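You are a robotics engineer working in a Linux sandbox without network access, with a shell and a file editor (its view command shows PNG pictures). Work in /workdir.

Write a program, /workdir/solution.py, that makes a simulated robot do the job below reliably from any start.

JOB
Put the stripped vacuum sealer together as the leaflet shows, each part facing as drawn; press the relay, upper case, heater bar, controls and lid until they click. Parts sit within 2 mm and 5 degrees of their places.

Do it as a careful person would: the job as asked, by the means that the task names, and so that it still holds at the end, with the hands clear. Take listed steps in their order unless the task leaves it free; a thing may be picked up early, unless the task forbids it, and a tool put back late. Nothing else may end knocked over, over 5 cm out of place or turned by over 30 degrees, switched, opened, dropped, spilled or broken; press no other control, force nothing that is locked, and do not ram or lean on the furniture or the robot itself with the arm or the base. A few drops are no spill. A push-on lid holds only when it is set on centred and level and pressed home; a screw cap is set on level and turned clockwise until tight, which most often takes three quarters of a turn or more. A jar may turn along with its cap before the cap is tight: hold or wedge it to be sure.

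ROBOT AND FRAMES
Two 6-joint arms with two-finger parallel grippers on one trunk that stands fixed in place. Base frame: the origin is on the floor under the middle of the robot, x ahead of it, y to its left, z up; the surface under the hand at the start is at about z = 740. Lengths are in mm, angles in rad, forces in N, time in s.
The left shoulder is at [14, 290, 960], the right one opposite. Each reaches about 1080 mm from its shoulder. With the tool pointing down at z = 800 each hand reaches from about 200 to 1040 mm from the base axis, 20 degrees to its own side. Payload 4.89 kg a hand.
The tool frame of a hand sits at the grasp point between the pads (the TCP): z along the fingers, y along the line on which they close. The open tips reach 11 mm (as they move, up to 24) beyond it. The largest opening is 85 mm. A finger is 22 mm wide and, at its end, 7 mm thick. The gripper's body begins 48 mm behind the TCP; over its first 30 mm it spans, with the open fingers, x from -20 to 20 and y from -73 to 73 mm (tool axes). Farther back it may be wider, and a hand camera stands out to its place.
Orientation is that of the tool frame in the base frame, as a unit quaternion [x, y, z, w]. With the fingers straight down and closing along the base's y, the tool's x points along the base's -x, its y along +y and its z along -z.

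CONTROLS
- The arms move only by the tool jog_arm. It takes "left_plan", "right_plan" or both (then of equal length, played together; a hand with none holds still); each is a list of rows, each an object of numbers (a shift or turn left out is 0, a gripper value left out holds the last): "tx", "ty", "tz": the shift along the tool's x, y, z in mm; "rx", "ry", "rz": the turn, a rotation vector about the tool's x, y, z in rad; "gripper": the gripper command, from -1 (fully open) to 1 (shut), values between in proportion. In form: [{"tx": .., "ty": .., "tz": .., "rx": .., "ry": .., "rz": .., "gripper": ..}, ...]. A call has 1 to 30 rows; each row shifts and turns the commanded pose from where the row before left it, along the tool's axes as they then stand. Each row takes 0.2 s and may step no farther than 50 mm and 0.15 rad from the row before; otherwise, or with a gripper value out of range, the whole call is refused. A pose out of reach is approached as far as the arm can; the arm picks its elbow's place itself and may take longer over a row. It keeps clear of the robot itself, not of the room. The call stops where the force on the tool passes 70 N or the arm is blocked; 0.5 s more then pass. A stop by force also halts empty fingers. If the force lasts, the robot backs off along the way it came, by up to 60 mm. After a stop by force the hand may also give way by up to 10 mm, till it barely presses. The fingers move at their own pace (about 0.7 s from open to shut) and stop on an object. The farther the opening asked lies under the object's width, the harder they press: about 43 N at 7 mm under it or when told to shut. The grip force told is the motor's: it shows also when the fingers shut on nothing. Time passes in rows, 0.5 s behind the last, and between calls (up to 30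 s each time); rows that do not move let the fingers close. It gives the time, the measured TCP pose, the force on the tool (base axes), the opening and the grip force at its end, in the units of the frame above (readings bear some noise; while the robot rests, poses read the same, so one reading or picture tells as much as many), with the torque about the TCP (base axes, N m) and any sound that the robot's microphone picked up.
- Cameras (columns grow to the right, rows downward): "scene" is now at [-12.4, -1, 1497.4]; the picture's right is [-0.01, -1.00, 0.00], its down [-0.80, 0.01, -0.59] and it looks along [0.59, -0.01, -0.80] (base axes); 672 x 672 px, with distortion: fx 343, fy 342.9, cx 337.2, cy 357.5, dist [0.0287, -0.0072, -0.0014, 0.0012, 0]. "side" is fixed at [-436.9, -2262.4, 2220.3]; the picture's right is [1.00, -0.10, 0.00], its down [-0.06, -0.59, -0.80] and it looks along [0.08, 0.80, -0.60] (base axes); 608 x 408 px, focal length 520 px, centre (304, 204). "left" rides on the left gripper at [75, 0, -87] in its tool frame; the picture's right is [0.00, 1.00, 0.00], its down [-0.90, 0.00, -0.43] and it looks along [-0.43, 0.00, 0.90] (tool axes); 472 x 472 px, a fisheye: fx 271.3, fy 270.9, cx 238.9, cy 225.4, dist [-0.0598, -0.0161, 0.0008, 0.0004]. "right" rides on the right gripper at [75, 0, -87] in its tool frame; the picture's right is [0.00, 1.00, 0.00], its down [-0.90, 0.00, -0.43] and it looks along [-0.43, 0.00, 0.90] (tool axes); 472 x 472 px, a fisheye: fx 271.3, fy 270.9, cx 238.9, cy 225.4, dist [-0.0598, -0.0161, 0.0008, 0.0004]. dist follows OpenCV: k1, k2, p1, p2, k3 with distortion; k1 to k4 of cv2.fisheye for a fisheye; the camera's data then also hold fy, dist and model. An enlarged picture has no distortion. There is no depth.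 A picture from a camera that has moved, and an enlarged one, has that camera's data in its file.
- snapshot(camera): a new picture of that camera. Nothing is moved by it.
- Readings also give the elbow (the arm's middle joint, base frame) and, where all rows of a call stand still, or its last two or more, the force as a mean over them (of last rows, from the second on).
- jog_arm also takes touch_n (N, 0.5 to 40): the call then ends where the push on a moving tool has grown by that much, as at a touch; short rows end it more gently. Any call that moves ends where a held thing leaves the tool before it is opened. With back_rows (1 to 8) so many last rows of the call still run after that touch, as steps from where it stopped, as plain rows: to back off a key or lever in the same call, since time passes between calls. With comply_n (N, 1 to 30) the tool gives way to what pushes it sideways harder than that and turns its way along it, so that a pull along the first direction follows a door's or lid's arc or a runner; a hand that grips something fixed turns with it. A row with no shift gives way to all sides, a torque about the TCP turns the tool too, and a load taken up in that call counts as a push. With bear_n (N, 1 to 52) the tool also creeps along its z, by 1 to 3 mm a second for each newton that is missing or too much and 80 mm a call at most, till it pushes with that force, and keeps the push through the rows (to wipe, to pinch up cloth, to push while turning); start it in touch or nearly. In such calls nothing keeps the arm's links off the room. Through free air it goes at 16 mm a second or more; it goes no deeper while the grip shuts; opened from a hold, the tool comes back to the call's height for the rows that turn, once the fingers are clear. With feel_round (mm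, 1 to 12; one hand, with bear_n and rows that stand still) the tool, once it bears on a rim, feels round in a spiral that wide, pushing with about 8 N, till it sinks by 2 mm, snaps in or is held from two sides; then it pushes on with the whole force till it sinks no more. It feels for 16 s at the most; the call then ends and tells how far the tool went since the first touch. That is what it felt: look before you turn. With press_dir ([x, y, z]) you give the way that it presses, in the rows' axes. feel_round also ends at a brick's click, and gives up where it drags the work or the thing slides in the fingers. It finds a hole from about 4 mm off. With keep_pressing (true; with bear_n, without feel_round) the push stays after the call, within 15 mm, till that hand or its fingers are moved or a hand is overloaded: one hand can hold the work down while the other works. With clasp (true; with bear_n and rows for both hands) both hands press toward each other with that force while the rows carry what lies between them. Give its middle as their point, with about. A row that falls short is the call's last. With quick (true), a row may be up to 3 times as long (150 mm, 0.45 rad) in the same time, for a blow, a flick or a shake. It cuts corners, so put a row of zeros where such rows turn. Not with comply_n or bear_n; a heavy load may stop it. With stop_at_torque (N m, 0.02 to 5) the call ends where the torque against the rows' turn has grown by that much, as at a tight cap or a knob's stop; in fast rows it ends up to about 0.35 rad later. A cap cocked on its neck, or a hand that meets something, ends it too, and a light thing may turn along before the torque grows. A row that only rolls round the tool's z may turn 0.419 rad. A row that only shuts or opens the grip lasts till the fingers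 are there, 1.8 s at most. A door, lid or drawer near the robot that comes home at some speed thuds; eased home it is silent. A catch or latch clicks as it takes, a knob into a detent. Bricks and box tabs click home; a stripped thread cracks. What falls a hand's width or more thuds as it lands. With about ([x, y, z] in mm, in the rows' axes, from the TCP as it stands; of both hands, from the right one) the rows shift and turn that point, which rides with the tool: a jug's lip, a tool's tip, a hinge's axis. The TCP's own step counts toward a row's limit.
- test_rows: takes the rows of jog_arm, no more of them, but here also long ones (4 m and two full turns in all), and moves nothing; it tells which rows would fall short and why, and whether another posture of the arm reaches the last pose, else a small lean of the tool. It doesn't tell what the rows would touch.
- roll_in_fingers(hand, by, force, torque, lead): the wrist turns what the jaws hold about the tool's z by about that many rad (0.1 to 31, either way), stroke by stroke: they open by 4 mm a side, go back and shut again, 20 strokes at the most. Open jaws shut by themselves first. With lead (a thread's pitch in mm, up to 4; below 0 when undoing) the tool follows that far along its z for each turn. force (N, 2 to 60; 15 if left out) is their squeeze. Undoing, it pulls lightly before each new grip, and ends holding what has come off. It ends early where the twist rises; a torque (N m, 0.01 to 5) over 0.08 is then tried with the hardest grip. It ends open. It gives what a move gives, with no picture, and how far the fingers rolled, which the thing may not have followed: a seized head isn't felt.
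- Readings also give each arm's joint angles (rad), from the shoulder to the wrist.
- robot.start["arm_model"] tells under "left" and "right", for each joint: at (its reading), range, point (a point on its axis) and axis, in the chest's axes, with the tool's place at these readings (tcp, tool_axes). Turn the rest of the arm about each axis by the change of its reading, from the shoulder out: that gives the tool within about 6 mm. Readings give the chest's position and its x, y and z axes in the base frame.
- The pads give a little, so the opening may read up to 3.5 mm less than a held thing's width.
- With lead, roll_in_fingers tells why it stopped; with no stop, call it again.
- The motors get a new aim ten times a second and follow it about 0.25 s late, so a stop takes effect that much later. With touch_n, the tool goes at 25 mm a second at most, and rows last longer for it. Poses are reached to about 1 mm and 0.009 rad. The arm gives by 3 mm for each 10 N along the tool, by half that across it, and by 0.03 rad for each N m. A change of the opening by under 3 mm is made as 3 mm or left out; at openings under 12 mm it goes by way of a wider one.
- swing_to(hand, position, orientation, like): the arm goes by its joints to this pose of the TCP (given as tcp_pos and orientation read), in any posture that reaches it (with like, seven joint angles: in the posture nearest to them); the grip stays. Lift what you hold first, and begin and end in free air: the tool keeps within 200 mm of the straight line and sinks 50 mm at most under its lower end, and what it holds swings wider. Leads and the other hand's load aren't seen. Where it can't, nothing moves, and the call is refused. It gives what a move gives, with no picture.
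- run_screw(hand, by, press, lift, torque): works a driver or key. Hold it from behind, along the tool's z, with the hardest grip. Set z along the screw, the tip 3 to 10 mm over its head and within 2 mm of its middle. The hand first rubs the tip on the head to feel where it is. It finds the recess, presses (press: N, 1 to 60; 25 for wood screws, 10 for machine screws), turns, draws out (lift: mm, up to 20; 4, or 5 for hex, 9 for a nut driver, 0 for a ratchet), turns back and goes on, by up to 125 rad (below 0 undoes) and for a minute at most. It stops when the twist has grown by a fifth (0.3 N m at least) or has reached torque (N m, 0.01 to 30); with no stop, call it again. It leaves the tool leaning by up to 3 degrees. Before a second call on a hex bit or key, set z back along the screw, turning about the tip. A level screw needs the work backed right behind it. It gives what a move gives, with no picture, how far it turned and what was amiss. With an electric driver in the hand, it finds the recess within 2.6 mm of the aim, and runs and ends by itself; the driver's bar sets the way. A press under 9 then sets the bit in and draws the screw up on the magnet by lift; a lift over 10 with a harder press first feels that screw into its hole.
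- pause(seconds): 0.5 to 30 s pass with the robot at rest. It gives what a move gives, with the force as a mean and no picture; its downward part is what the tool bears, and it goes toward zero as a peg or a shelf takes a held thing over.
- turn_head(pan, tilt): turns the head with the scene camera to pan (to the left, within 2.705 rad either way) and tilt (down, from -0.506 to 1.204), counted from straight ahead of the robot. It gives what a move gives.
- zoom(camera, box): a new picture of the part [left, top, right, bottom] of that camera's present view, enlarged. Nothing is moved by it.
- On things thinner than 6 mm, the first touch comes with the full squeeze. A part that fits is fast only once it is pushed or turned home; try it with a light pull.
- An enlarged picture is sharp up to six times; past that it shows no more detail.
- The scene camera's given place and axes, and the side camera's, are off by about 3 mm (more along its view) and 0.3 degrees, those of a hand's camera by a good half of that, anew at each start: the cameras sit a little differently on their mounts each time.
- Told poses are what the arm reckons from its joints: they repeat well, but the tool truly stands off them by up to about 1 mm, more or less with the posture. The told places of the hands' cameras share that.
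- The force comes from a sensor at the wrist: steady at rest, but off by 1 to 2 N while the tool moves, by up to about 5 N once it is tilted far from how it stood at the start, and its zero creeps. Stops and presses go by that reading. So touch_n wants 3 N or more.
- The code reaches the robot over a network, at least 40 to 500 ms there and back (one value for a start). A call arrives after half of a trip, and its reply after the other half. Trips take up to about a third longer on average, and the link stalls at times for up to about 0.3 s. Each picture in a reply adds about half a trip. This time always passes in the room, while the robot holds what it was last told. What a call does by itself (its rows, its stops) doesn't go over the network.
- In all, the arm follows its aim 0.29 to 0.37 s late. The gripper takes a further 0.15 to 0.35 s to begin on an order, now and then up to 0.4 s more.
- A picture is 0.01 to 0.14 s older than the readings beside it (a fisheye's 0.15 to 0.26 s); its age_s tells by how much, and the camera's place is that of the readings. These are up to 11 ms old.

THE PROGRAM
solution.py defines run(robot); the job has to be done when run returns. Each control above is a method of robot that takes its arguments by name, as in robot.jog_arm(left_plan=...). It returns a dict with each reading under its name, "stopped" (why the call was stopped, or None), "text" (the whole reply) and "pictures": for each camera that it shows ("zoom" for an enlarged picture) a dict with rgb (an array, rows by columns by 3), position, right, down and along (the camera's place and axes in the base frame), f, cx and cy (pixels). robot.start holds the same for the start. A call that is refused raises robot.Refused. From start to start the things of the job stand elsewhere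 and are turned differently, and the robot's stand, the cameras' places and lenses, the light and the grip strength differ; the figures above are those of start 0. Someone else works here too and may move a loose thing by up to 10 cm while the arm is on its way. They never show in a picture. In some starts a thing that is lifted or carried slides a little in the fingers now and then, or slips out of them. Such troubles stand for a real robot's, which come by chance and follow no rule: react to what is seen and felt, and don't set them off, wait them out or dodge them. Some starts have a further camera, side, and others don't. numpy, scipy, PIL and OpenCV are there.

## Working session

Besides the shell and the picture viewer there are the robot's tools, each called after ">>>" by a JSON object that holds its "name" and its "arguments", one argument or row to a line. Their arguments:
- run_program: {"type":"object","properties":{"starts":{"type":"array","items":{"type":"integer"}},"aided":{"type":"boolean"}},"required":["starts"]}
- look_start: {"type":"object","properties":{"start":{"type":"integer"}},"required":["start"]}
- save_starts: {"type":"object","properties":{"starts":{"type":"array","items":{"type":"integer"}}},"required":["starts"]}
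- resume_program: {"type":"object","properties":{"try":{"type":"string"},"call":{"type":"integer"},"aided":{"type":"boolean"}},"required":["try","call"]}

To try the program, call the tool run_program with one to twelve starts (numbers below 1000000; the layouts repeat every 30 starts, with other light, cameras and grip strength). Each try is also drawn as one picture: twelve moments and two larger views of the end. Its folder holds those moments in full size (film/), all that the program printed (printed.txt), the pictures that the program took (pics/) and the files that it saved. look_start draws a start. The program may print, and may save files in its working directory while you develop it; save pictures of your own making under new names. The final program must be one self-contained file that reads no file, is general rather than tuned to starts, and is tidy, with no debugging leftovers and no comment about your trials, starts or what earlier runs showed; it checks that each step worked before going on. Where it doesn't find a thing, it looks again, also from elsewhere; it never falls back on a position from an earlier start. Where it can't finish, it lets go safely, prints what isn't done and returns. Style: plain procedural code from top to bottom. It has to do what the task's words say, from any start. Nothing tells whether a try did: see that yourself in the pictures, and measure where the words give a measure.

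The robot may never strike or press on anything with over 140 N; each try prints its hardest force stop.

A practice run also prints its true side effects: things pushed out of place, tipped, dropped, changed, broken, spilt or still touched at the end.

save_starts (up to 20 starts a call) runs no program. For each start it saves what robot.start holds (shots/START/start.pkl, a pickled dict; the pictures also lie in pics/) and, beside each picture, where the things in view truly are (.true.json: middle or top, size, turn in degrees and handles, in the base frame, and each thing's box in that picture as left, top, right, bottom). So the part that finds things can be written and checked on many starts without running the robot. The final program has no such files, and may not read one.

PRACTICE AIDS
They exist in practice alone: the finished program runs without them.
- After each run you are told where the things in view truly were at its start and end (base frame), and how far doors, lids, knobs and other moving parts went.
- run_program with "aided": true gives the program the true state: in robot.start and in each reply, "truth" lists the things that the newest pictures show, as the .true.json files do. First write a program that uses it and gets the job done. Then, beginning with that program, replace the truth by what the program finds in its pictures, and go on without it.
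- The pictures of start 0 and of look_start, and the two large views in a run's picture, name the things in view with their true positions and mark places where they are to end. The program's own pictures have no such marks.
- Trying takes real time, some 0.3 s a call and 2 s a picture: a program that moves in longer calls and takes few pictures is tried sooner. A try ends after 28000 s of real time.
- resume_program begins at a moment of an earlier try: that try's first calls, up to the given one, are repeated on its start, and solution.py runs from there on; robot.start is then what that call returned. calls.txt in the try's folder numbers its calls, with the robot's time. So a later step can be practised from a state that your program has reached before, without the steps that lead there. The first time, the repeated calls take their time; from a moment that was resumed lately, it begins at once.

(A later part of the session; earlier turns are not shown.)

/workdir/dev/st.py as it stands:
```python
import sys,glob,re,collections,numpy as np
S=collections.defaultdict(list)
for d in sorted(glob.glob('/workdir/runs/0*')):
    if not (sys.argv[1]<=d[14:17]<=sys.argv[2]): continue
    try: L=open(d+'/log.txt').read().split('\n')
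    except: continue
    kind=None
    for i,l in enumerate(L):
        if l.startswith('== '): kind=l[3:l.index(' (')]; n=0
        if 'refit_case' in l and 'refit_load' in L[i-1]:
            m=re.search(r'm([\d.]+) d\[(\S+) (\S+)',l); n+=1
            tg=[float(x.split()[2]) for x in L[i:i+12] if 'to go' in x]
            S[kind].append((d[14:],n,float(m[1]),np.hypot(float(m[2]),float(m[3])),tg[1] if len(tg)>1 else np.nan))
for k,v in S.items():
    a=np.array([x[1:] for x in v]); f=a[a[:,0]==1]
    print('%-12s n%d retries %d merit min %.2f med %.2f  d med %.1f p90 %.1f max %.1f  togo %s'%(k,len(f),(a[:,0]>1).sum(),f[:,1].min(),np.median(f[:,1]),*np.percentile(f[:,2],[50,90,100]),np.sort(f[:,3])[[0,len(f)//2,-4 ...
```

>>> {"name": "run_program", "arguments": {
  "starts": [45,46,48,49,50,51,52,53,54,55,56,57]
}}

```text
start 45: the program ran to its end; ended at 971 s after 533 calls; force stops 0; side effects: none; picture: runs/051_start45/film.png
truly, at the start (base frame, mm): lower case middle [431.0, 110.0, 754.0], turned 28.0 degrees; transformer middle [359.0, -72.0, 759.0], turned -80.0 degrees; small pump middle [460.0, -45.0, 757.0], turned -4.0 degrees; air valve middle [314.0, -152.0, 757.0], turned -62.0 degrees; air filter middle [301.0, -258.0, 750.0], turned 21.0 degrees; air pipe middle [592.0, -134.0, 748.0], turned 36.0 degrees; control board middle [715.0, -125.0, 748.0], turned -8.0 degrees; drip tray middle [526.0, 475.0, 747.0], turned 7.0 degrees; oblong gasket middle [605.0, 410.0, 746.0], turned -7.0 degrees; relay middle [607.0, -230.0, 747.0], turned -125.0 degrees; upper case middle [677.0, 80.0, 766.0], turned -89.0 degrees; heater bar middle [711.0, 546.0, 746.0], turned 43.0 degrees; lid catch middle [562.0, -260.0, 746.0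], turned 22.0 degrees; lid catch middle [464.0, -186.0, 746.0], turned -13.0 degrees; green key top middle [767.0, -219.0, 747.0], turned -87.0 degrees; orange key top middle [548.0, -304.0, 747.0], turned -43.0 degrees
truly, at the end (base frame, mm): lower case middle [430.0, 110.0, 754.0], turned 28.0 degrees; transformer middle [329.0, 102.0, 765.0], turned -153.0 degrees; small pump middle [412.0, 145.0, 763.0], turned 28.0 degrees; air valve middle [492.0, 187.0, 763.0], turned 28.0 degrees; air filter middle [530.0, 134.0, 756.0], turned 20.0 degrees; air pipe middle [465.0, 174.0, 781.0], turned 28.0 degrees; control board middle [396.0, 64.0, 759.0], turned 28.0 degrees; drip tray middle [440.0, 92.0, 781.0], turned 28.0 degrees; oblong gasket middle [439.0, 92.0, 784.0], turned 28.0 degrees; relay middle [484.0, 110.0, 756.0], turned 28.0 degrees; upper case middle [430.0, 110.0, 786.0], turned 28.0 degrees; heater bar middle [456.0, 61.0, 780.0], turned 28.0 degrees; lid catch middle [558.0, 143.0, 783.0], turned 28.0 degrees; lid catch middle [330.0, 24.0, 783.0], turned 27.0 degrees; green key top middle [439.0, 162.0, 804.0], turned -153.0 degrees; orange key top middle [470.0, 178.0, 804.0], turned 27.0 degrees
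The sealer is put together.

start 46: the program ran to its end; ended at 1082 s after 613 calls; force stops 0; side effects: none; picture: runs/051_start46/film.png
truly, at the start (base frame, mm): lower case middle [518.0, 30.0, 754.0], turned -155.0 degrees; transformer middle [856.0, -361.0, 759.0], turned -50.0 degrees; small pump middle [661.0, -360.0, 757.0], turned -12.0 degrees; air valve middle [571.0, -312.0, 757.0], turned -156.0 degrees; air filter middle [439.0, -334.0, 750.0], turned -109.0 degrees; air pipe middle [624.0, -165.0, 748.0], turned 121.0 degrees; control board middle [830.0, -225.0, 748.0], turned -87.0 degrees; drip tray middle [670.0, 346.0, 747.0], turned 7.0 degrees; oblong gasket middle [708.0, 285.0, 746.0], turned 2.0 degrees; relay middle [688.0, -269.0, 747.0], turned 74.0 degrees; upper case middle [787.0, -11.0, 766.0], turned -87.0 degrees; heater bar middle [664.0, 425.0, 746.0], turned 9.0 degrees; lid catch middle [686.0, -158.0, 746.0], turned -21.0 degrees; lid catch middle [609.0, -248.0, 746.0], turned -96.0 degrees; green key top middle [698.0, -218.0, 747.0], turned 132.0 degrees; orange key top middle [528.0, -170.0, 747.0], turned -124.0 degrees
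truly, at the end (base frame, mm): lower case middle [517.0, 30.0, 754.0], turned -155.0 degrees; transformer middle [618.0, 32.0, 765.0], turned 25.0 degrees; small pump middle [534.0, -6.0, 763.0], turned -155.0 degrees; air valve middle [452.0, -44.0, 763.0], turned -156.0 degrees; air filter middle [415.0, 11.0, 756.0], turned -106.0 degrees; air pipe middle [479.0, -31.0, 781.0], turned -155.0 degrees; control board middle [554.0, 74.0, 759.0], turned 25.0 degrees; drip tray middle [508.0, 49.0, 781.0], turned 25.0 degrees; oblong gasket middle [507.0, 49.0, 784.0], turned 25.0 degrees; relay middle [463.0, 33.0, 756.0], turned 25.0 degrees; upper case middle [517.0, 30.0, 786.0], turned -155.0 degrees; heater bar middle [494.0, 80.0, 780.0], turned 25.0 degrees; lid catch middle [387.0, 4.0, 783.0], turned 24.0 degrees; lid catch middle [622.0, 111.0, 783.0], turned -155.0 degrees; green key top middle [505.0, -22.0, 804.0], turned -154.0 degrees; orange key top middle [473.0, -36.0, 804.0], turned -155.0 degrees
the right hand was stopped on its way; trying again
The sealer is put together.

start 48: the program ran to its end; ended at 1181 s after 585 calls; force stops 0; side effects: none; picture: runs/051_start48/film.png
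truly, at the start (base frame, mm): lower case middle [527.0, 141.0, 754.0], turned -87.0 degrees; transformer middle [609.0, -102.0, 759.0], turned 101.0 degrees; small pump middle [598.0, -239.0, 757.0], turned 133.0 degrees; air valve middle [506.0, -101.0, 757.0], turned 42.0 degrees; air filter middle [477.0, -59.0, 750.0], turned 56.0 degrees; air pipe middle [382.0, -175.0, 748.0], turned -5.0 degrees; control board middle [694.0, -119.0, 748.0], turned -65.0 degrees; drip tray middle [655.0, 519.0, 747.0], turned 11.0 degrees; oblong gasket middle [605.0, 449.0, 746.0], turned 5.0 degrees; relay middle [761.0, -116.0, 747.0], turned 135.0 degrees; upper case middle [695.0, 145.0, 766.0], turned -86.0 degrees; heater bar middle [525.0, 623.0, 746.0], turned 35.0 degrees; lid catch middle [367.0, -258.0, 746.0], turned -80.0 degrees; lid catch middle [431.0, -84.0, 746.0], turned 41.0 degrees; green key top middle [556.0, -111.0, 747.0], turned 157.0 degrees; orange key top middle [760.0, -187.0, 747.0], turned 61.0 degrees
truly, at the end (base frame, mm): lower case middle [527.0, 143.0, 754.0], turned -87.0 degrees; transformer middle [563.0, 238.0, 765.0], turned 93.0 degrees; small pump middle [567.0, 145.0, 763.0], turned -87.0 degrees; air valve middle [572.0, 55.0, 763.0], turned 93.0 degrees; air filter middle [507.0, 42.0, 756.0], turned 59.0 degrees; air pipe middle [571.0, 86.0, 781.0], turned 93.0 degrees; control board middle [500.0, 193.0, 759.0], turned -87.0 degrees; drip tray middle [506.0, 142.0, 781.0], turned -87.0 degrees; oblong gasket middle [506.0, 143.0, 784.0], turned -87.0 degrees; relay middle [504.0, 94.0, 756.0], turned 93.0 degrees; upper case middle [527.0, 143.0, 786.0], turned -87.0 degrees; heater bar middle [472.0, 141.0, 780.0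], turned 93.0 degrees; lid catch middle [491.0, 271.0, 783.0], turned -86.0 degrees; lid catch middle [503.0, 13.0, 783.0], turned 93.0 degrees; green key top middle [570.0, 113.0, 804.0], turned 93.0 degrees; orange key top middle [572.0, 78.0, 804.0], turned 92.0 degrees
The sealer is put together.

start 49: the program ran to its end; ended at 1371 s after 677 calls; force stops 0; side effects: none; picture: runs/051_start49/film.png
truly, at the start (base frame, mm): lower case middle [547.0, 26.0, 754.0], turned -112.0 degrees; transformer middle [540.0, -212.0, 759.0], turned 10.0 degrees; small pump middle [514.0, -385.0, 757.0], turned -168.0 degrees; air valve middle [621.0, -320.0, 757.0], turned -65.0 degrees; air filter middle [496.0, -327.0, 750.0], turned 139.0 degrees; air pipe middle [614.0, -221.0, 748.0], turned -79.0 degrees; control board middle [829.0, -315.0, 748.0], turned -67.0 degrees; drip tray middle [704.0, 380.0, 747.0], turned 1.0 degrees; oblong gasket middle [649.0, 334.0, 746.0], turned 1.0 degrees; relay middle [664.0, -329.0, 747.0], turned -48.0 degrees; upper case middle [743.0, 35.0, 766.0], turned -90.0 degrees; heater bar middle [556.0, 454.0, 746.0], turned 6.0 degrees; lid catch middle [345.0, -174.0, 746.0], turned -153.0 degrees; lid catch middle [458.0, -187.0, 746.0], turned -156.0 degrees; green key top middle [730.0, -359.0, 747.0], turned -138.0 degrees; orange key top middle [314.0, -280.0, 747.0], turned -85.0 degrees
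truly, at the end (base frame, mm): lower case middle [550.0, 22.0, 754.0], turned -110.0 degrees; transformer middle [620.0, 95.0, 765.0], turned 70.0 degrees; small pump middle [587.0, 8.0, 763.0], turned -110.0 degrees; air valve middle [556.0, -76.0, 763.0], turned -110.0 degrees; air filter middle [492.0, -64.0, 756.0], turned 149.0 degrees; air pipe middle [567.0, -48.0, 781.0], turned 70.0 degrees; control board middle [544.0, 80.0, 759.0], turned -110.0 degrees; drip tray middle [530.0, 29.0, 781.0], turned 70.0 degrees; oblong gasket middle [529.0, 29.0, 784.0], turned 70.0 degrees; relay middle [509.0, -14.0, 756.0], turned 70.0 degrees; upper case middle [550.0, 22.0, 786.0], turned -110.0 degrees; heater bar middle [498.0, 41.0, 780.0], turned 70.0 degrees; lid catch middle [476.0, -89.0, 783.0], turned -110.0 degrees; lid catch middle [566.0, 153.0, 783.0], turned -111.0 degrees; green key top middle [578.0, -23.0, 804.0], turned -110.0 degrees; orange key top middle [566.0, -56.0, 804.0], turned -110.0 degrees
the pipe has slid in the fingers; trying again
the board was not between the fingers; trying again
the board is not where it was seen; trying again
the left hand was stopped on its way; trying again
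The sealer is put together.

start 50: the program ran to its end; ended at 1359 s after 669 calls; force stops 0; side effects: none; picture: runs/051_start50/film.png
truly, at the start (base frame, mm): lower case middle [560.0, 101.0, 754.0], turned 97.0 degrees; transformer middle [407.0, -98.0, 759.0], turned 36.0 degrees; small pump middle [834.0, -286.0, 757.0], turned 119.0 degrees; air valve middle [879.0, -195.0, 757.0], turned 9.0 degrees; air filter middle [648.0, -169.0, 750.0], turned -117.0 degrees; air pipe middle [591.0, -188.0, 748.0], turned 107.0 degrees; control board middle [786.0, -140.0, 748.0], turned -90.0 degrees; drip tray middle [704.0, 451.0, 747.0], turned -9.0 degrees; oblong gasket middle [668.0, 392.0, 746.0], turned 3.0 degrees; relay middle [596.0, -253.0, 747.0], turned -165.0 degrees; upper case middle [728.0, 97.0, 766.0], turned -88.0 degrees; heater bar middle [639.0, 597.0, 746.0], turned 69.0 degrees; lid catch middle [726.0, -93.0, 746.0], turned -76.0 degrees; lid catch middle [513.0, -109.0, 746.0], turned 47.0 degrees; green key top middle [448.0, -262.0, 747.0], turned -132.0 degrees; orange key top middle [694.0, -207.0, 747.0], turned 141.0 degrees
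truly, at the end (base frame, mm): lower case middle [560.0, 100.0, 754.0], turned 97.0 degrees; transformer middle [532.0, 2.0, 765.0], turned 98.0 degrees; small pump middle [520.0, 95.0, 763.0], turned 97.0 degrees; air valve middle [509.0, 184.0, 763.0], turned -83.0 degrees; air filter middle [572.0, 202.0, 756.0], turned 19.0 degrees; air pipe middle [513.0, 154.0, 781.0], turned 96.0 degrees; control board middle [591.0, 52.0, 759.0], turned -83.0 degrees; drip tray middle [581.0, 103.0, 781.0], turned -83.0 degrees; oblong gasket middle [581.0, 103.0, 784.0], turned -83.0 degrees; relay middle [578.0, 151.0, 756.0], turned 98.0 degrees; upper case middle [560.0, 100.0, 786.0], turned 97.0 degrees; heater bar middle [614.0, 107.0, 780.0], turned 97.0 degrees; lid catch middle [606.0, -24.0, 783.0], turned -83.0 degrees; lid catch middle [573.0, 231.0, 783.0], turned 97.0 degrees; green key top middle [514.0, 126.0, 804.0], turned -83.0 degrees; orange key top middle [510.0, 161.0, 804.0], turned 97.0 degrees
the left hand was stopped on its way; trying again
the gasket was not between the fingers; trying again
the gasket is not where it was seen; trying again
The sealer is put together.

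start 51: the program ran to its end; ended at 1117 s after 641 calls; force stops 0; side effects: none; picture: runs/051_start51/film.png
truly, at the start (base frame, mm): lower case middle [406.0, 24.0, 754.0], turned -111.0 degrees; transformer middle [341.0, -209.0, 759.0], turned 29.0 degrees; small pump middle [624.0, -191.0, 757.0], turned 1.0 degrees; air valve middle [792.0, -266.0, 757.0], turned 84.0 degrees; air filter middle [453.0, -181.0, 750.0], turned -104.0 degrees; air pipe middle [361.0, -320.0, 748.0], turned -165.0 degrees; control board middle [713.0, -234.0, 748.0], turned 105.0 degrees; drip tray middle [587.0, 428.0, 747.0], turned 4.0 degrees; oblong gasket middle [691.0, 373.0, 746.0], turned -178.0 degrees; relay middle [411.0, -208.0, 747.0], turned 138.0 degrees; upper case middle [652.0, 71.0, 766.0], turned -96.0 degrees; heater bar middle [642.0, 568.0, 746.0], turned -145.0 degrees; lid catch middle [767.0, -322.0, 746.0], turned -96.0 degrees; lid catch middle [446.0, -347.0, 746.0], turned 4.0 degrees; green key top middle [724.0, -117.0, 747.0], turned -84.0 degrees; orange key top middle [573.0, -126.0, 747.0], turned -33.0 degrees
truly, at the end (base frame, mm): lower case middle [406.0, 22.0, 754.0], turned -111.0 degrees; transformer middle [477.0, 94.0, 765.0], turned 69.0 degrees; small pump middle [443.0, 8.0, 763.0], turned -111.0 degrees; air valve middle [411.0, -76.0, 763.0], turned 69.0 degrees; air filter middle [347.0, -62.0, 756.0], turned -103.0 degrees; air pipe middle [421.0, -48.0, 781.0], turned -111.0 degrees; control board middle [402.0, 79.0, 759.0], turned 69.0 degrees; drip tray middle [387.0, 29.0, 781.0], turned 69.0 degrees; oblong gasket middle [386.0, 29.0, 784.0], turned -111.0 degrees; relay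 middle [365.0, -14.0, 756.0], turned 69.0 degrees; upper case middle [406.0, 22.0, 786.0], turned -111.0 degrees; heater bar middle [355.0, 41.0, 780.0], turned -111.0 degrees; lid catch middle [425.0, 153.0, 783.0], turned 69.0 degrees; lid catch middle [332.0, -88.0, 783.0], turned 69.0 degrees; green key top middle [434.0, -23.0, 804.0], turned -112.0 degrees; orange key top middle [421.0, -56.0, 804.0], turned 69.0 degrees
the valve was not between the fingers; trying again
the valve is not where it was seen; trying again
the left hand cannot get there; trying again
the left hand did not reach its aim; trying again
the catch needed more room; trying again
The sealer is put together.

start 52: the program ran to its end; ended at 1130 s after 644 calls; force stops 0; side effects: none; picture: runs/051_start52/film.png
truly, at the start (base frame, mm): lower case middle [724.0, 40.0, 754.0], turned -95.0 degrees; transformer middle [609.0, -157.0, 759.0], turned 100.0 degrees; small pump middle [850.0, -187.0, 757.0], turned -97.0 degrees; air valve middle [1010.0, -264.0, 757.0], turned -135.0 degrees; air filter middle [549.0, -332.0, 750.0], turned -45.0 degrees; air pipe middle [881.0, -333.0, 748.0], turned -77.0 degrees; control board middle [719.0, -197.0, 748.0], turned -4.0 degrees; drip tray middle [826.0, 389.0, 747.0], turned -4.0 degrees; oblong gasket middle [781.0, 322.0, 746.0], turned 6.0 degrees; relay middle [746.0, -279.0, 747.0], turned -104.0 degrees; upper case middle [900.0, 29.0, 766.0], turned -89.0 degrees; heater bar middle [766.0, 537.0, 746.0], turned 53.0 degrees; lid catch middle [602.0, -102.0, 746.0], turned 172.0 degrees; lid catch middle [942.0, -328.0, 746.0], turned 107.0 degrees; green key top middle [711.0, -140.0, 747.0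], turned 42.0 degrees; orange key top middle [553.0, -277.0, 747.0], turned 64.0 degrees
truly, at the end (base frame, mm): lower case middle [725.0, 42.0, 754.0], turned -95.0 degrees; transformer middle [774.0, 131.0, 765.0], turned 85.0 degrees; small pump middle [765.0, 38.0, 763.0], turned -95.0 degrees; air valve middle [757.0, -52.0, 763.0], turned 85.0 degrees; air filter middle [692.0, -56.0, 756.0], turned -42.0 degrees; air pipe middle [760.0, -23.0, 781.0], turned -95.0 degrees; control board middle [705.0, 96.0, 759.0], turned 85.0 degrees; drip tray middle [705.0, 44.0, 781.0], turned -95.0 degrees; oblong gasket middle [705.0, 43.0, 784.0], turned 85.0 degrees; relay middle [696.0, -4.0, 756.0], turned -95.0 degrees; upper case middle [725.0, 42.0, 786.0], turned -95.0 degrees; heater bar middle [671.0, 47.0, 780.0], turned 85.0 degrees; lid catch middle [707.0, 173.0, 783.0], turned -95.0 degrees; lid catch middle [684.0, -84.0, 783.0], turned 85.0 degrees; green key top middle [764.0, 6.0, 804.0], turned 85.0 degrees; orange key top middle [761.0, -29.0, 804.0], turned 85.0 degrees
The sealer is put together.

start 53: the program ran to its end; ended at 968 s after 572 calls; force stops 0; side effects: none; picture: runs/051_start53/film.png
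truly, at the start (base frame, mm): lower case middle [428.0, 33.0, 754.0], turned -74.0 degrees; transformer middle [493.0, -194.0, 759.0], turned 12.0 degrees; small pump middle [669.0, -360.0, 757.0], turned -166.0 degrees; air valve middle [646.0, -260.0, 757.0], turned -156.0 degrees; air filter middle [407.0, -175.0, 750.0], turned -85.0 degrees; air pipe middle [622.0, -141.0, 748.0], turned 158.0 degrees; control board middle [726.0, -170.0, 748.0], turned -63.0 degrees; drip tray middle [547.0, 391.0, 747.0], turned 7.0 degrees; oblong gasket middle [608.0, 335.0, 746.0], turned 0.0 degrees; relay middle [564.0, -201.0, 747.0], turned 152.0 degrees; upper case middle [699.0, 47.0, 766.0], turned -92.0 degrees; heater bar middle [599.0, 536.0, 746.0], turned -98.0 degrees; lid catch middle [876.0, -243.0, 746.0], turned 144.0 degrees; lid catch middle [511.0, -253.0, 746.0], turned 138.0 degrees; green key top middle [765.0, -282.0, 747.0], turned 177.0 degrees; orange key top middle [441.0, -385.0, 747.0], turned -13.0 degrees
truly, at the end (base frame, mm): lower case middle [429.0, 31.0, 754.0], turned -73.0 degrees; transformer middle [441.0, 132.0, 765.0], turned 107.0 degrees; small pump middle [467.0, 43.0, 763.0], turned -73.0 degrees; air valve middle [493.0, -43.0, 763.0], turned -73.0 degrees; air filter middle [434.0, -71.0, 756.0], turned -86.0 degrees; air pipe middle [485.0, -14.0, 781.0], turned 107.0 degrees; control board middle [390.0, 75.0, 759.0], turned -74.0 degrees; drip tray middle [409.0, 25.0, 781.0], turned -73.0 degrees; oblong gasket middle [409.0, 26.0, 784.0], turned -73.0 degrees; relay middle [419.0, -22.0, 756.0], turned 107.0 degrees; upper case middle [429.0, 31.0, 786.0], turned -73.0 degrees; heater bar middle [376.0,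 16.0, 780.0], turned -73.0 degrees; lid catch middle [437.0, -101.0, 783.0], turned -73.0 degrees; lid catch middle [363.0, 147.0, 783.0], turned -73.0 degrees; green key top middle [478.0, 13.0, 804.0], turned 106.0 degrees; orange key top middle [488.0, -21.0, 804.0], turned -73.0 degrees
The sealer is put together.

start 54: the program ran to its end; ended at 1108 s after 579 calls; force stops 0; side effects: none; picture: runs/051_start54/film.png
truly, at the start (base frame, mm): lower case middle [486.0, 120.0, 754.0], turned 178.0 degrees; transformer middle [396.0, -109.0, 759.0], turned -40.0 degrees; small pump middle [694.0, -313.0, 757.0], turned -79.0 degrees; air valve middle [743.0, -291.0, 757.0], turned 101.0 degrees; air filter middle [786.0, -226.0, 750.0], turned 30.0 degrees; air pipe middle [854.0, -205.0, 748.0], turned 15.0 degrees; control board middle [742.0, -136.0, 748.0], turned 142.0 degrees; drip tray middle [643.0, 439.0, 747.0], turned 0.0 degrees; oblong gasket middle [643.0, 386.0, 746.0], turned 1.0 degrees; relay middle [584.0, -141.0, 747.0], turned 10.0 degrees; upper case middle [743.0, 85.0, 766.0], turned -90.0 degrees; heater bar middle [680.0, 558.0, 746.0], turned -46.0 degrees; lid catch middle [405.0, -335.0, 746.0], turned -90.0 degrees; lid catch middle [558.0, -52.0, 746.0], turned 177.0 degrees; green key top middle [371.0, -216.0, 747.0], turned 31.0 degrees; orange key top middle [712.0, -219.0, 747.0], turned -144.0 degrees
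truly, at the end (base frame, mm): lower case middle [487.0, 120.0, 754.0], turned 179.0 degrees; transformer middle [579.0, 78.0, 765.0], turned -1.0 degrees; small pump middle [486.0, 80.0, 763.0], turned 178.0 degrees; air valve middle [396.0, 83.0, 763.0], turned 178.0 degrees; air filter middle [387.0, 147.0, 756.0], turned 29.0 degrees; air pipe middle [426.0, 82.0, 781.0], turned -1.0 degrees; control board middle [540.0, 143.0, 759.0], turned 178.0 degrees; drip tray middle [487.0, 140.0, 781.0], turned -2.0 degrees; oblong gasket middle [487.0, 140.0, 784.0], turned -2.0 degrees; relay middle [439.0, 146.0, 756.0], turned -2.0 degrees; upper case middle [487.0, 120.0, 786.0], turned 179.0 degrees; heater bar middle [488.0, 175.0, 780.0], turned -1.0 degrees; lid catch middle [359.0, 153.0, 783.0], turned 179.0 degrees; lid catch middle [616.0, 146.0, 783.0], turned -2.0 degrees; green key top middle [454.0, 79.0, 804.0], turned -1.0 degrees; orange key top middle [419.0, 80.0, 804.0], turned 178.0 degrees
The sealer is put together.

start 55: the program ran to its end; ended at 1282 s after 679 calls; force stops 0; side effects: none; picture: runs/051_start55/film.png
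truly, at the start (base frame, mm): lower case middle [386.0, 21.0, 754.0], turned 18.0 degrees; transformer middle [658.0, -326.0, 759.0], turned -23.0 degrees; small pump middle [543.0, -421.0, 757.0], turned 72.0 degrees; air valve middle [482.0, -208.0, 757.0], turned -82.0 degrees; air filter middle [507.0, -151.0, 750.0], turned -75.0 degrees; air pipe middle [559.0, -337.0, 748.0], turned 21.0 degrees; control board middle [744.0, -276.0, 748.0], turned 75.0 degrees; drip tray middle [583.0, 334.0, 747.0], turned -3.0 degrees; oblong gasket middle [580.0, 279.0, 746.0], turned -1.0 degrees; relay middle [775.0, -405.0, 747.0], turned -4.0 degrees; upper case middle [685.0, -1.0, 766.0], turned -96.0 degrees; heater bar middle [489.0, 194.0, 746.0], turned -155.0 degrees; lid catch middle [342.0, -256.0, 746.0], turned -76.0 degrees; lid catch middle [556.0, -276.0, 746.0], turned 110.0 degrees; green key top middle [423.0, -190.0, 747.0], turned 109.0 degrees; orange key top middle [601.0, -192.0, 747.0], turned -153.0 degrees
truly, at the end (base frame, mm): lower case middle [386.0, 21.0, 754.0], turned 18.0 degrees; transformer middle [285.0, 30.0, 765.0], turned 18.0 degrees; small pump middle [374.0, 59.0, 763.0], turned 18.0 degrees; air valve middle [460.0, 88.0, 763.0], turned 18.0 degrees; air filter middle [489.0, 28.0, 756.0], turned -67.0 degrees; air pipe middle [431.0, 79.0, 781.0], turned 18.0 degrees; control board middle [345.0, -18.0, 759.0], turned 18.0 degrees; drip tray middle [392.0, 1.0, 781.0], turned 18.0 degrees; oblong gasket middle [392.0, 1.0, 784.0], turned 18.0 degrees; relay middle [440.0, 12.0, 756.0], turned 18.0 degrees; upper case middle [386.0, 21.0, 786.0], turned 18.0 degrees; heater bar middle [403.0, -31.0, 780.0], turned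 -162.0 degrees; lid catch middle [518.0, 33.0, 783.0], turned 19.0 degrees; lid catch middle [273.0, -47.0, 783.0], turned 18.0 degrees; green key top middle [404.0, 71.0, 804.0], turned -162.0 degrees; orange key top middle [437.0, 82.0, 804.0], turned -162.0 degrees
The sealer is put together.

start 56: the program ran to its end; ended at 1089 s after 601 calls; force stops 0; side effects: none; picture: runs/051_start56/film.png
truly, at the start (base frame, mm): lower case middle [532.0, 54.0, 754.0], turned -157.0 degrees; transformer middle [541.0, -208.0, 759.0], turned 176.0 degrees; small pump middle [608.0, -390.0, 757.0], turned -179.0 degrees; air valve middle [859.0, -225.0, 757.0], turned -166.0 degrees; air filter middle [652.0, -246.0, 750.0], turned 7.0 degrees; air pipe middle [852.0, -349.0, 748.0], turned 130.0 degrees; control board middle [752.0, -180.0, 748.0], turned -101.0 degrees; drip tray middle [787.0, 442.0, 747.0], turned -172.0 degrees; oblong gasket middle [622.0, 354.0, 746.0], turned 165.0 degrees; relay middle [627.0, -142.0, 747.0], turned 23.0 degrees; upper case middle [794.0, 55.0, 766.0], turned -91.0 degrees; heater bar middle [703.0, 547.0, 746.0], turned 30.0 degrees; lid catch middle [590.0, -304.0, 746.0], turned 141.0 degrees; lid catch middle [792.0, -315.0, 746.0], turned -85.0 degrees; green key top middle [576.0, -100.0, 747.0], turned 119.0 degrees; orange key top middle [552.0, -154.0, 747.0], turned 124.0 degrees
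truly, at the end (base frame, mm): lower case middle [531.0, 55.0, 754.0], turned -157.0 degrees; transformer middle [632.0, 54.0, 765.0], turned -157.0 degrees; small pump middle [547.0, 18.0, 763.0], turned -157.0 degrees; air valve middle [464.0, -17.0, 763.0], turned -157.0 degrees; air filter middle [429.0, 39.0, 756.0], turned 11.0 degrees; air pipe middle [492.0, -5.0, 781.0], turned -157.0 degrees; control board middle [569.0, 97.0, 759.0], turned -157.0 degrees; drip tray middle [522.0, 74.0, 781.0], turned -157.0 degrees; oblong gasket middle [522.0, 73.0, 784.0], turned -157.0 degrees; relay middle [477.0, 59.0, 756.0], turned -157.0 degrees; upper case middle [531.0, 55.0, 786.0], turned -157.0 degrees; heater bar middle [509.0, 105.0, 780.0], turned 23.0 degrees; lid catch middle [400.0, 32.0, 783.0], turned 24.0 degrees; lid catch middle [638.0, 133.0, 783.0], turned -156.0 degrees; green key top middle [518.0, 4.0, 804.0], turned -158.0 degrees; orange key top middle [485.0, -10.0, 804.0], turned -158.0 degrees
the valve was not between the fingers; trying again
the valve is not where it was seen; trying again
The sealer is put together.

start 57: the program ran to its end; ended at 1030 s after 607 calls; force stops 0; side effects: none; picture: runs/051_start57/film.png
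truly, at the start (base frame, mm): lower case middle [489.0, -39.0, 754.0], turned -148.0 degrees; transformer middle [676.0, -275.0, 759.0], turned -58.0 degrees; small pump middle [764.0, -257.0, 757.0], turned 141.0 degrees; air valve middle [539.0, -332.0, 757.0], turned -147.0 degrees; air filter middle [591.0, -254.0, 750.0], turned -81.0 degrees; air pipe middle [637.0, -369.0, 748.0], turned -27.0 degrees; control board middle [829.0, -354.0, 748.0], turned 169.0 degrees; drip tray middle [539.0, 339.0, 747.0], turned 22.0 degrees; oblong gasket middle [579.0, 244.0, 746.0], turned -6.0 degrees; relay middle [513.0, -256.0, 747.0], turned 18.0 degrees; upper case middle [743.0, -65.0, 766.0], turned -90.0 degrees; heater bar middle [754.0, 412.0, 746.0], turned 43.0 degrees; lid catch middle [461.0, -215.0, 746.0], turned -112.0 degrees; lid catch middle [422.0, -390.0, 746.0], turned 55.0 degrees; green key top middle [606.0, -296.0, 747.0], turned -128.0 degrees; orange key top middle [530.0, -390.0, 747.0], turned -23.0 degrees
truly, at the end (base frame, mm): lower case middle [488.0, -39.0, 754.0], turned -148.0 degrees; transformer middle [589.0, -24.0, 765.0], turned 32.0 degrees; small pump middle [509.0, -73.0, 763.0], turned -148.0 degrees; air valve middle [433.0, -120.0, 763.0], turned -149.0 degrees; air filter middle [390.0, -70.0, 756.0], turned -73.0 degrees; air pipe middle [459.0, -105.0, 781.0], turned 31.0 degrees; control board middle [520.0, 10.0, 759.0], turned -149.0 degrees; drip tray middle [477.0, -22.0, 781.0], turned 32.0 degrees; oblong gasket middle [477.0, -22.0, 784.0], turned 32.0 degrees; relay middle [434.0, -43.0, 756.0], turned -148.0 degrees; upper case middle [488.0, -39.0, 786.0], turned -148.0 degrees; heater bar middle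 [459.0, 8.0, 780.0], turned 32.0 degrees; lid catch middle [582.0, 54.0, 783.0], turned -149.0 degrees; lid catch middle [363.0, -81.0, 783.0], turned -148.0 degrees; green key top middle [483.0, -92.0, 804.0], turned -149.0 degrees; orange key top middle [453.0, -110.0, 804.0], turned 31.0 degrees
the transformer is not where it was seen; trying again
The sealer is put together.
```

```bash
cd /workdir; ls runs/051_start49; for d in runs/051*; do echo -n "$(grep -c snap $d/log.txt) "; done; echo; python3 dev/st.py 051 051 | cut -c1-250; grep -n -B14 -A3 "has slid" runs/051_start49/log.txt | cut -c1-200;  grep -n -B7 -A3 -E "cannot get|did not reach|more room" runs/051_start51/log.txt | cut -c1-200
```

```text
calls.txt
film
film.png
log.pkl
log.txt
pics
printed.txt
solution.py
11 11 11 11 11 11 11 11 11 11 11 11 
valve        n12 retries 0 merit min 0.38 med 0.56  d med 0.5 p90 0.7 max 0.9  togo [-0.2  0.1  0.1  0.1  0.3  0.5] []
pump         n12 retries 0 merit min 0.54 med 0.62  d med 0.3 p90 0.4 max 0.5  togo [-0.3  0.   0.1  0.3  0.3  4.1] []
transformer  n12 retries 0 merit min 0.52 med 0.63  d med 1.1 p90 1.7 max 1.8  togo [-0.3  0.1  0.2  0.3  0.4  0.4] []
pipe         n12 retries 2 merit min 0.54 med 0.64  d med 0.5 p90 0.6 max 0.6  togo [-0.3 -0.1  0.   0.   7.3  9.3] ['051_start49', '051_start52']
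filter       n12 retries 0 merit min 0.39 med 0.55  d med 0.3 p90 0.7 max 0.8  togo [-0.3 -0.   0.1  0.1  0.2  0.3] []
relay        n12 retries 0 merit min 0.60 med 0.67  d med 0.3 p90 0.4 max 0.6  togo [0.9 1.3 1.4 3.2 3.4 3.6] []
board        n12 retries 0 merit min 0.49 med 0.56  d med 0.5 p90 0.9 max 1.2  togo [-0.1  0.1  0.3  0.3  0.3  2.4] []
tray         n12 retries 1 merit min 0.63 med 0.70  d med 0.4 p90 0.5 max 0.6  togo [-0.3  0.   0.2  0.4  1.1  3.8] ['051_start48']
heater       n12 retries 0 merit min 0.66 med 0.69  d med 0.3 p90 0.4 max 0.6  togo [1.5 2.2 2.2 2.3 2.5 6.4] []
gasket       n12 retries 0 merit min 0.64 med 0.74  d med 0.2 p90 0.6 max 0.6  togo [-0.4 -0.1 -0.   0.   0.1  0.2] []
knob         n12 retries 0 merit min 0.59 med 0.72  d med 0.3 p90 0.5 max 0.6  togo [2.  2.3 2.3 2.4 2.4 2.4] []
catch        n24 retries 3 merit min 0.57 med 0.69  d med 0.4 p90 0.6 max 0.7  togo [0.9 1.3 1.5 6.9 7.  7. ] ['051_start46', '051_start50', '051_start51']
blue key     n12 retries 2 merit min 0.55 med 0.70  d med 0.2 p90 0.4 max 0.5  togo [-0.2  0.2  0.3  2.1  5.3  6.1] ['051_start50', '051_start53']
orange key   n12 retries 2 merit min 0.60 med 0.67  d med 0.3 p90 0.4 max 0.8  togo [-0.1  0.2  0.5  1.3  4.5  4.9] ['051_start46', '051_start48']
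green key    n12 retries 1 merit min 0.60 med 0.69  d med 0.3 p90 0.5 max 0.8  togo [-0.   0.2  0.3  0.3  0.7  6. ] ['051_start49']
display      n12 retries 6 merit min 0.52 med 0.65  d med 0.3 p90 1.1 max 1.6  togo [0.9 5.  5.5 6.1 6.6 6.6] ['051_start46', '051_start49', '051_start50', '051_start51', '051_start52', '051_start56']
lid          n12 retries 0 merit min 0.58 med 0.64  d med 0.4 p90 0.6 max 0.9  togo [1.7 2.  2.1 2.2 2.2 5.3] []
127-     best v27 refit_case built m0.51 d[0.2 1.1 0.0 | 0.0 -0.0 -0.0]
128-   #113 t222 r n6 {'touch_n': 6} -> [562.4 -44.8 815.1] y-111.1 t-0.2 F[0.5, -0.8, -0.6] w9.9/43 
129-     best v28 refit_load pipe m0.64 d[-0.1 0.1 0.1 | 0.1 0.1 -0.1]
130-     best v28 refit_load pipe m0.66 d[-0.0 0.3 0.4 | 0.4 -0.2 -0.1]
131-     best v28 refit_load pipe m0.66 d[0.1 0.2 0.3 | 0.3 -0.2 0.0]
132-     best v28 refit_case built m0.64 d[0.2 -0.1 0.0 | -0.0 0.0 -0.1]
133-   #115 t224 r n1  -> [562.4 -43.7 815.5] y-111.6 t-0.1 F[0.8, -0.5, 0.0] w9.9/43 
134-      to go 13.0 off [-0.51  0.01]
135-   #116 t227 r n25 {'touch_n': 10} -> [562.9 -43.5 811.8] y-111.6 t-0.1 F[0.3, 0.0, 0.7] w9.9/43 TOUCH 10 
136-      to go 9.3 off [-0.88  0.4 ]
137-   #117 t228 r n3  -> [562.6 -43.7 814.8] y-111.6 t-0.1 F[0.2, -0.2, -1.4] w9.9/43 
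138-     best v29 refit_load pipe m0.29 d[0.4 0.2 -0.4 | 0.1 -0.0 -0.1]
139-     best v29 refit_load pipe m0.29 d[0.4 -0.1 -0.8 | 0.0 -0.0 -0.1]
140-     best v29 refit_load pipe m0.36 d[1.9 3.7 4.5 | 3.1 -1.1 -0.0]
141: HITCH the pipe has slid in the fingers
142-   #119 t230 r n2  -> [562.7 -43.9 889.9] y-111.6 t-0.1 F[0.5, 0.3, -0.1] w9.9/43 
143-   #121 t236 r n21  -> [ 569.3 -224.7  818.2] y8.5 t0.1 F[-0.2, 0.3, -0.8] w9.9/43 
144-   #122 t239 r n7 {'touch_n': 8} -> [ 569.5 -224.8  798.9] y8.5 t0.1 F[1.3, 0.4, -1.5] w9.9/43 
517-   #430 t742 l n3  -> [ 478.7 -279.9  812. ] y64.7 t0.3 F[0.6, 0.7, -0.5] w69.9/0 
518-     sightings v103 ['0.52', '0.38', '0.31', '0.23', '0.22', '0.07']
519-     best v104 locate catch m0.65 d[0.1 -0.0 -0.0 | -0.0 -0.0 -0.2]
520-     best v104 locate catch m0.49 d[0.0 -0.1 -0.0 | 0.0 0.0 0.0]
521-     best v104 locate catch m0.65 d[-0.6 -0.3 -0.0 | -0.0 -0.0 4.3]
522-  located catch [455.4 -346.4 746.0 | 176.3 90.0 0.0] [ 446.39 -346.98  746.  ]
523-  plan 10.1 left 24.0 38.0 turn
524: HITCH the left hand cannot get there
525-   #435 t744 l n2  -> [ 478.5 -279.9  889.7] y64.7 t0.3 F[-0.5, 0.6, -1.0] w69.9/0 
526-  plan 23.1 left 24.0 38.0 turn
527-   #438 t754 l n41  -> [ 380.3 -315.3  812.5] y154.2 t-0.0 F[-0.1, 0.2, -0.5] w69.9/0 
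--
529-     best v106 locate catch m0.61 d[0.0 -0.0 0.0 | -0.0 -0.0 -0.2]
530-     best v106 locate catch m0.45 d[0.9 -0.0 0.0 | -0.0 0.0 -1.7]
531-  located catch [455.0 -346.5 746.0 | -168.2 -90.0 171.9] [ 445.99 -347.05  746.  ]
532-     cuts 1.30
533-  plan 23.1 left 24.0 38.0 turn
534-   #446 t780 l n113  -> [ 455.3 -204.1  859.6] y-175.4 t54.6 F[-0.6, 0.0, 0.5] w38.0/0 left hand out of reach, approached as far as the arm can: row 16 (row 16: the arm would meet the other arm; s
535-   #447 t781 l n6  -> [ 455.8 -203.7  859.5] y-175.5 t54.6 F[-0.5, 0.5, 0.3] w38.0/0 left hand out of reach, approached as far as the arm can: row 1 (row 1: the arm would meet the other arm; short
536: HITCH the left hand did not reach its aim
537-   #448 t782 l n1  -> [ 455.9 -203.4  889.3] y-175.5 t54.6 F[-0.5, 0.0, -0.3] w38.0/0 
538-  plan 45.5 right 18.0 32.0 fetch
539-   #451 t791 l n37  -> [ 406.5  659.1 1026.2] y0.6 t-0.3 F[-0.3, 0.4, -0.3] w69.9/0 
--
546-  located catch [455.2 -346.2 746.0 | 170.9 90.0 -5.0] [ 446.26 -346.84  746.  ]
547-     cuts 1.20
548-  plan 45.5 right 18.0 32.0 fetch
549-   #459 t811 r n17  -> [ 423.9 -348.2  811.8] y4.6 t0.0 F[-0.1, 0.3, -0.2] w0.0/32 
550-   #460 t815 r n13 {'touch_n': 8} -> [ 422.8 -348.4  768.9] y4.6 t0.0 F[-0.3, -0.4, 0.6] w0.0/32 
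551-   #461 t818 r n12 {'touch_n': 6} -> [ 445.  -346.6  768.7] y4.6 t0.0 F[-0.4, -0.3, -0.3] w0.0/32 
552-   #462 t819 r n2  -> [ 441.7 -346.7  813.5] y4.6 t0.0 F[-0.1, -0.4, -0.1] w0.0/32 
553: HITCH the catch needed more room
554-   #463 t820 r n2  -> [ 442.3 -346.5  889.7] y4.6 t-0.1 F[-0.2, 0.2, -0.4] w0.0/32 
555-  plan 50.3 right 24.0 38.0 fetch
556-   #465 t825 r n14  -> [ 494.  -277.6  811.3] y64.4 t0.3 F[-0.3, -0.7, 0.5] w70.8/0 
```

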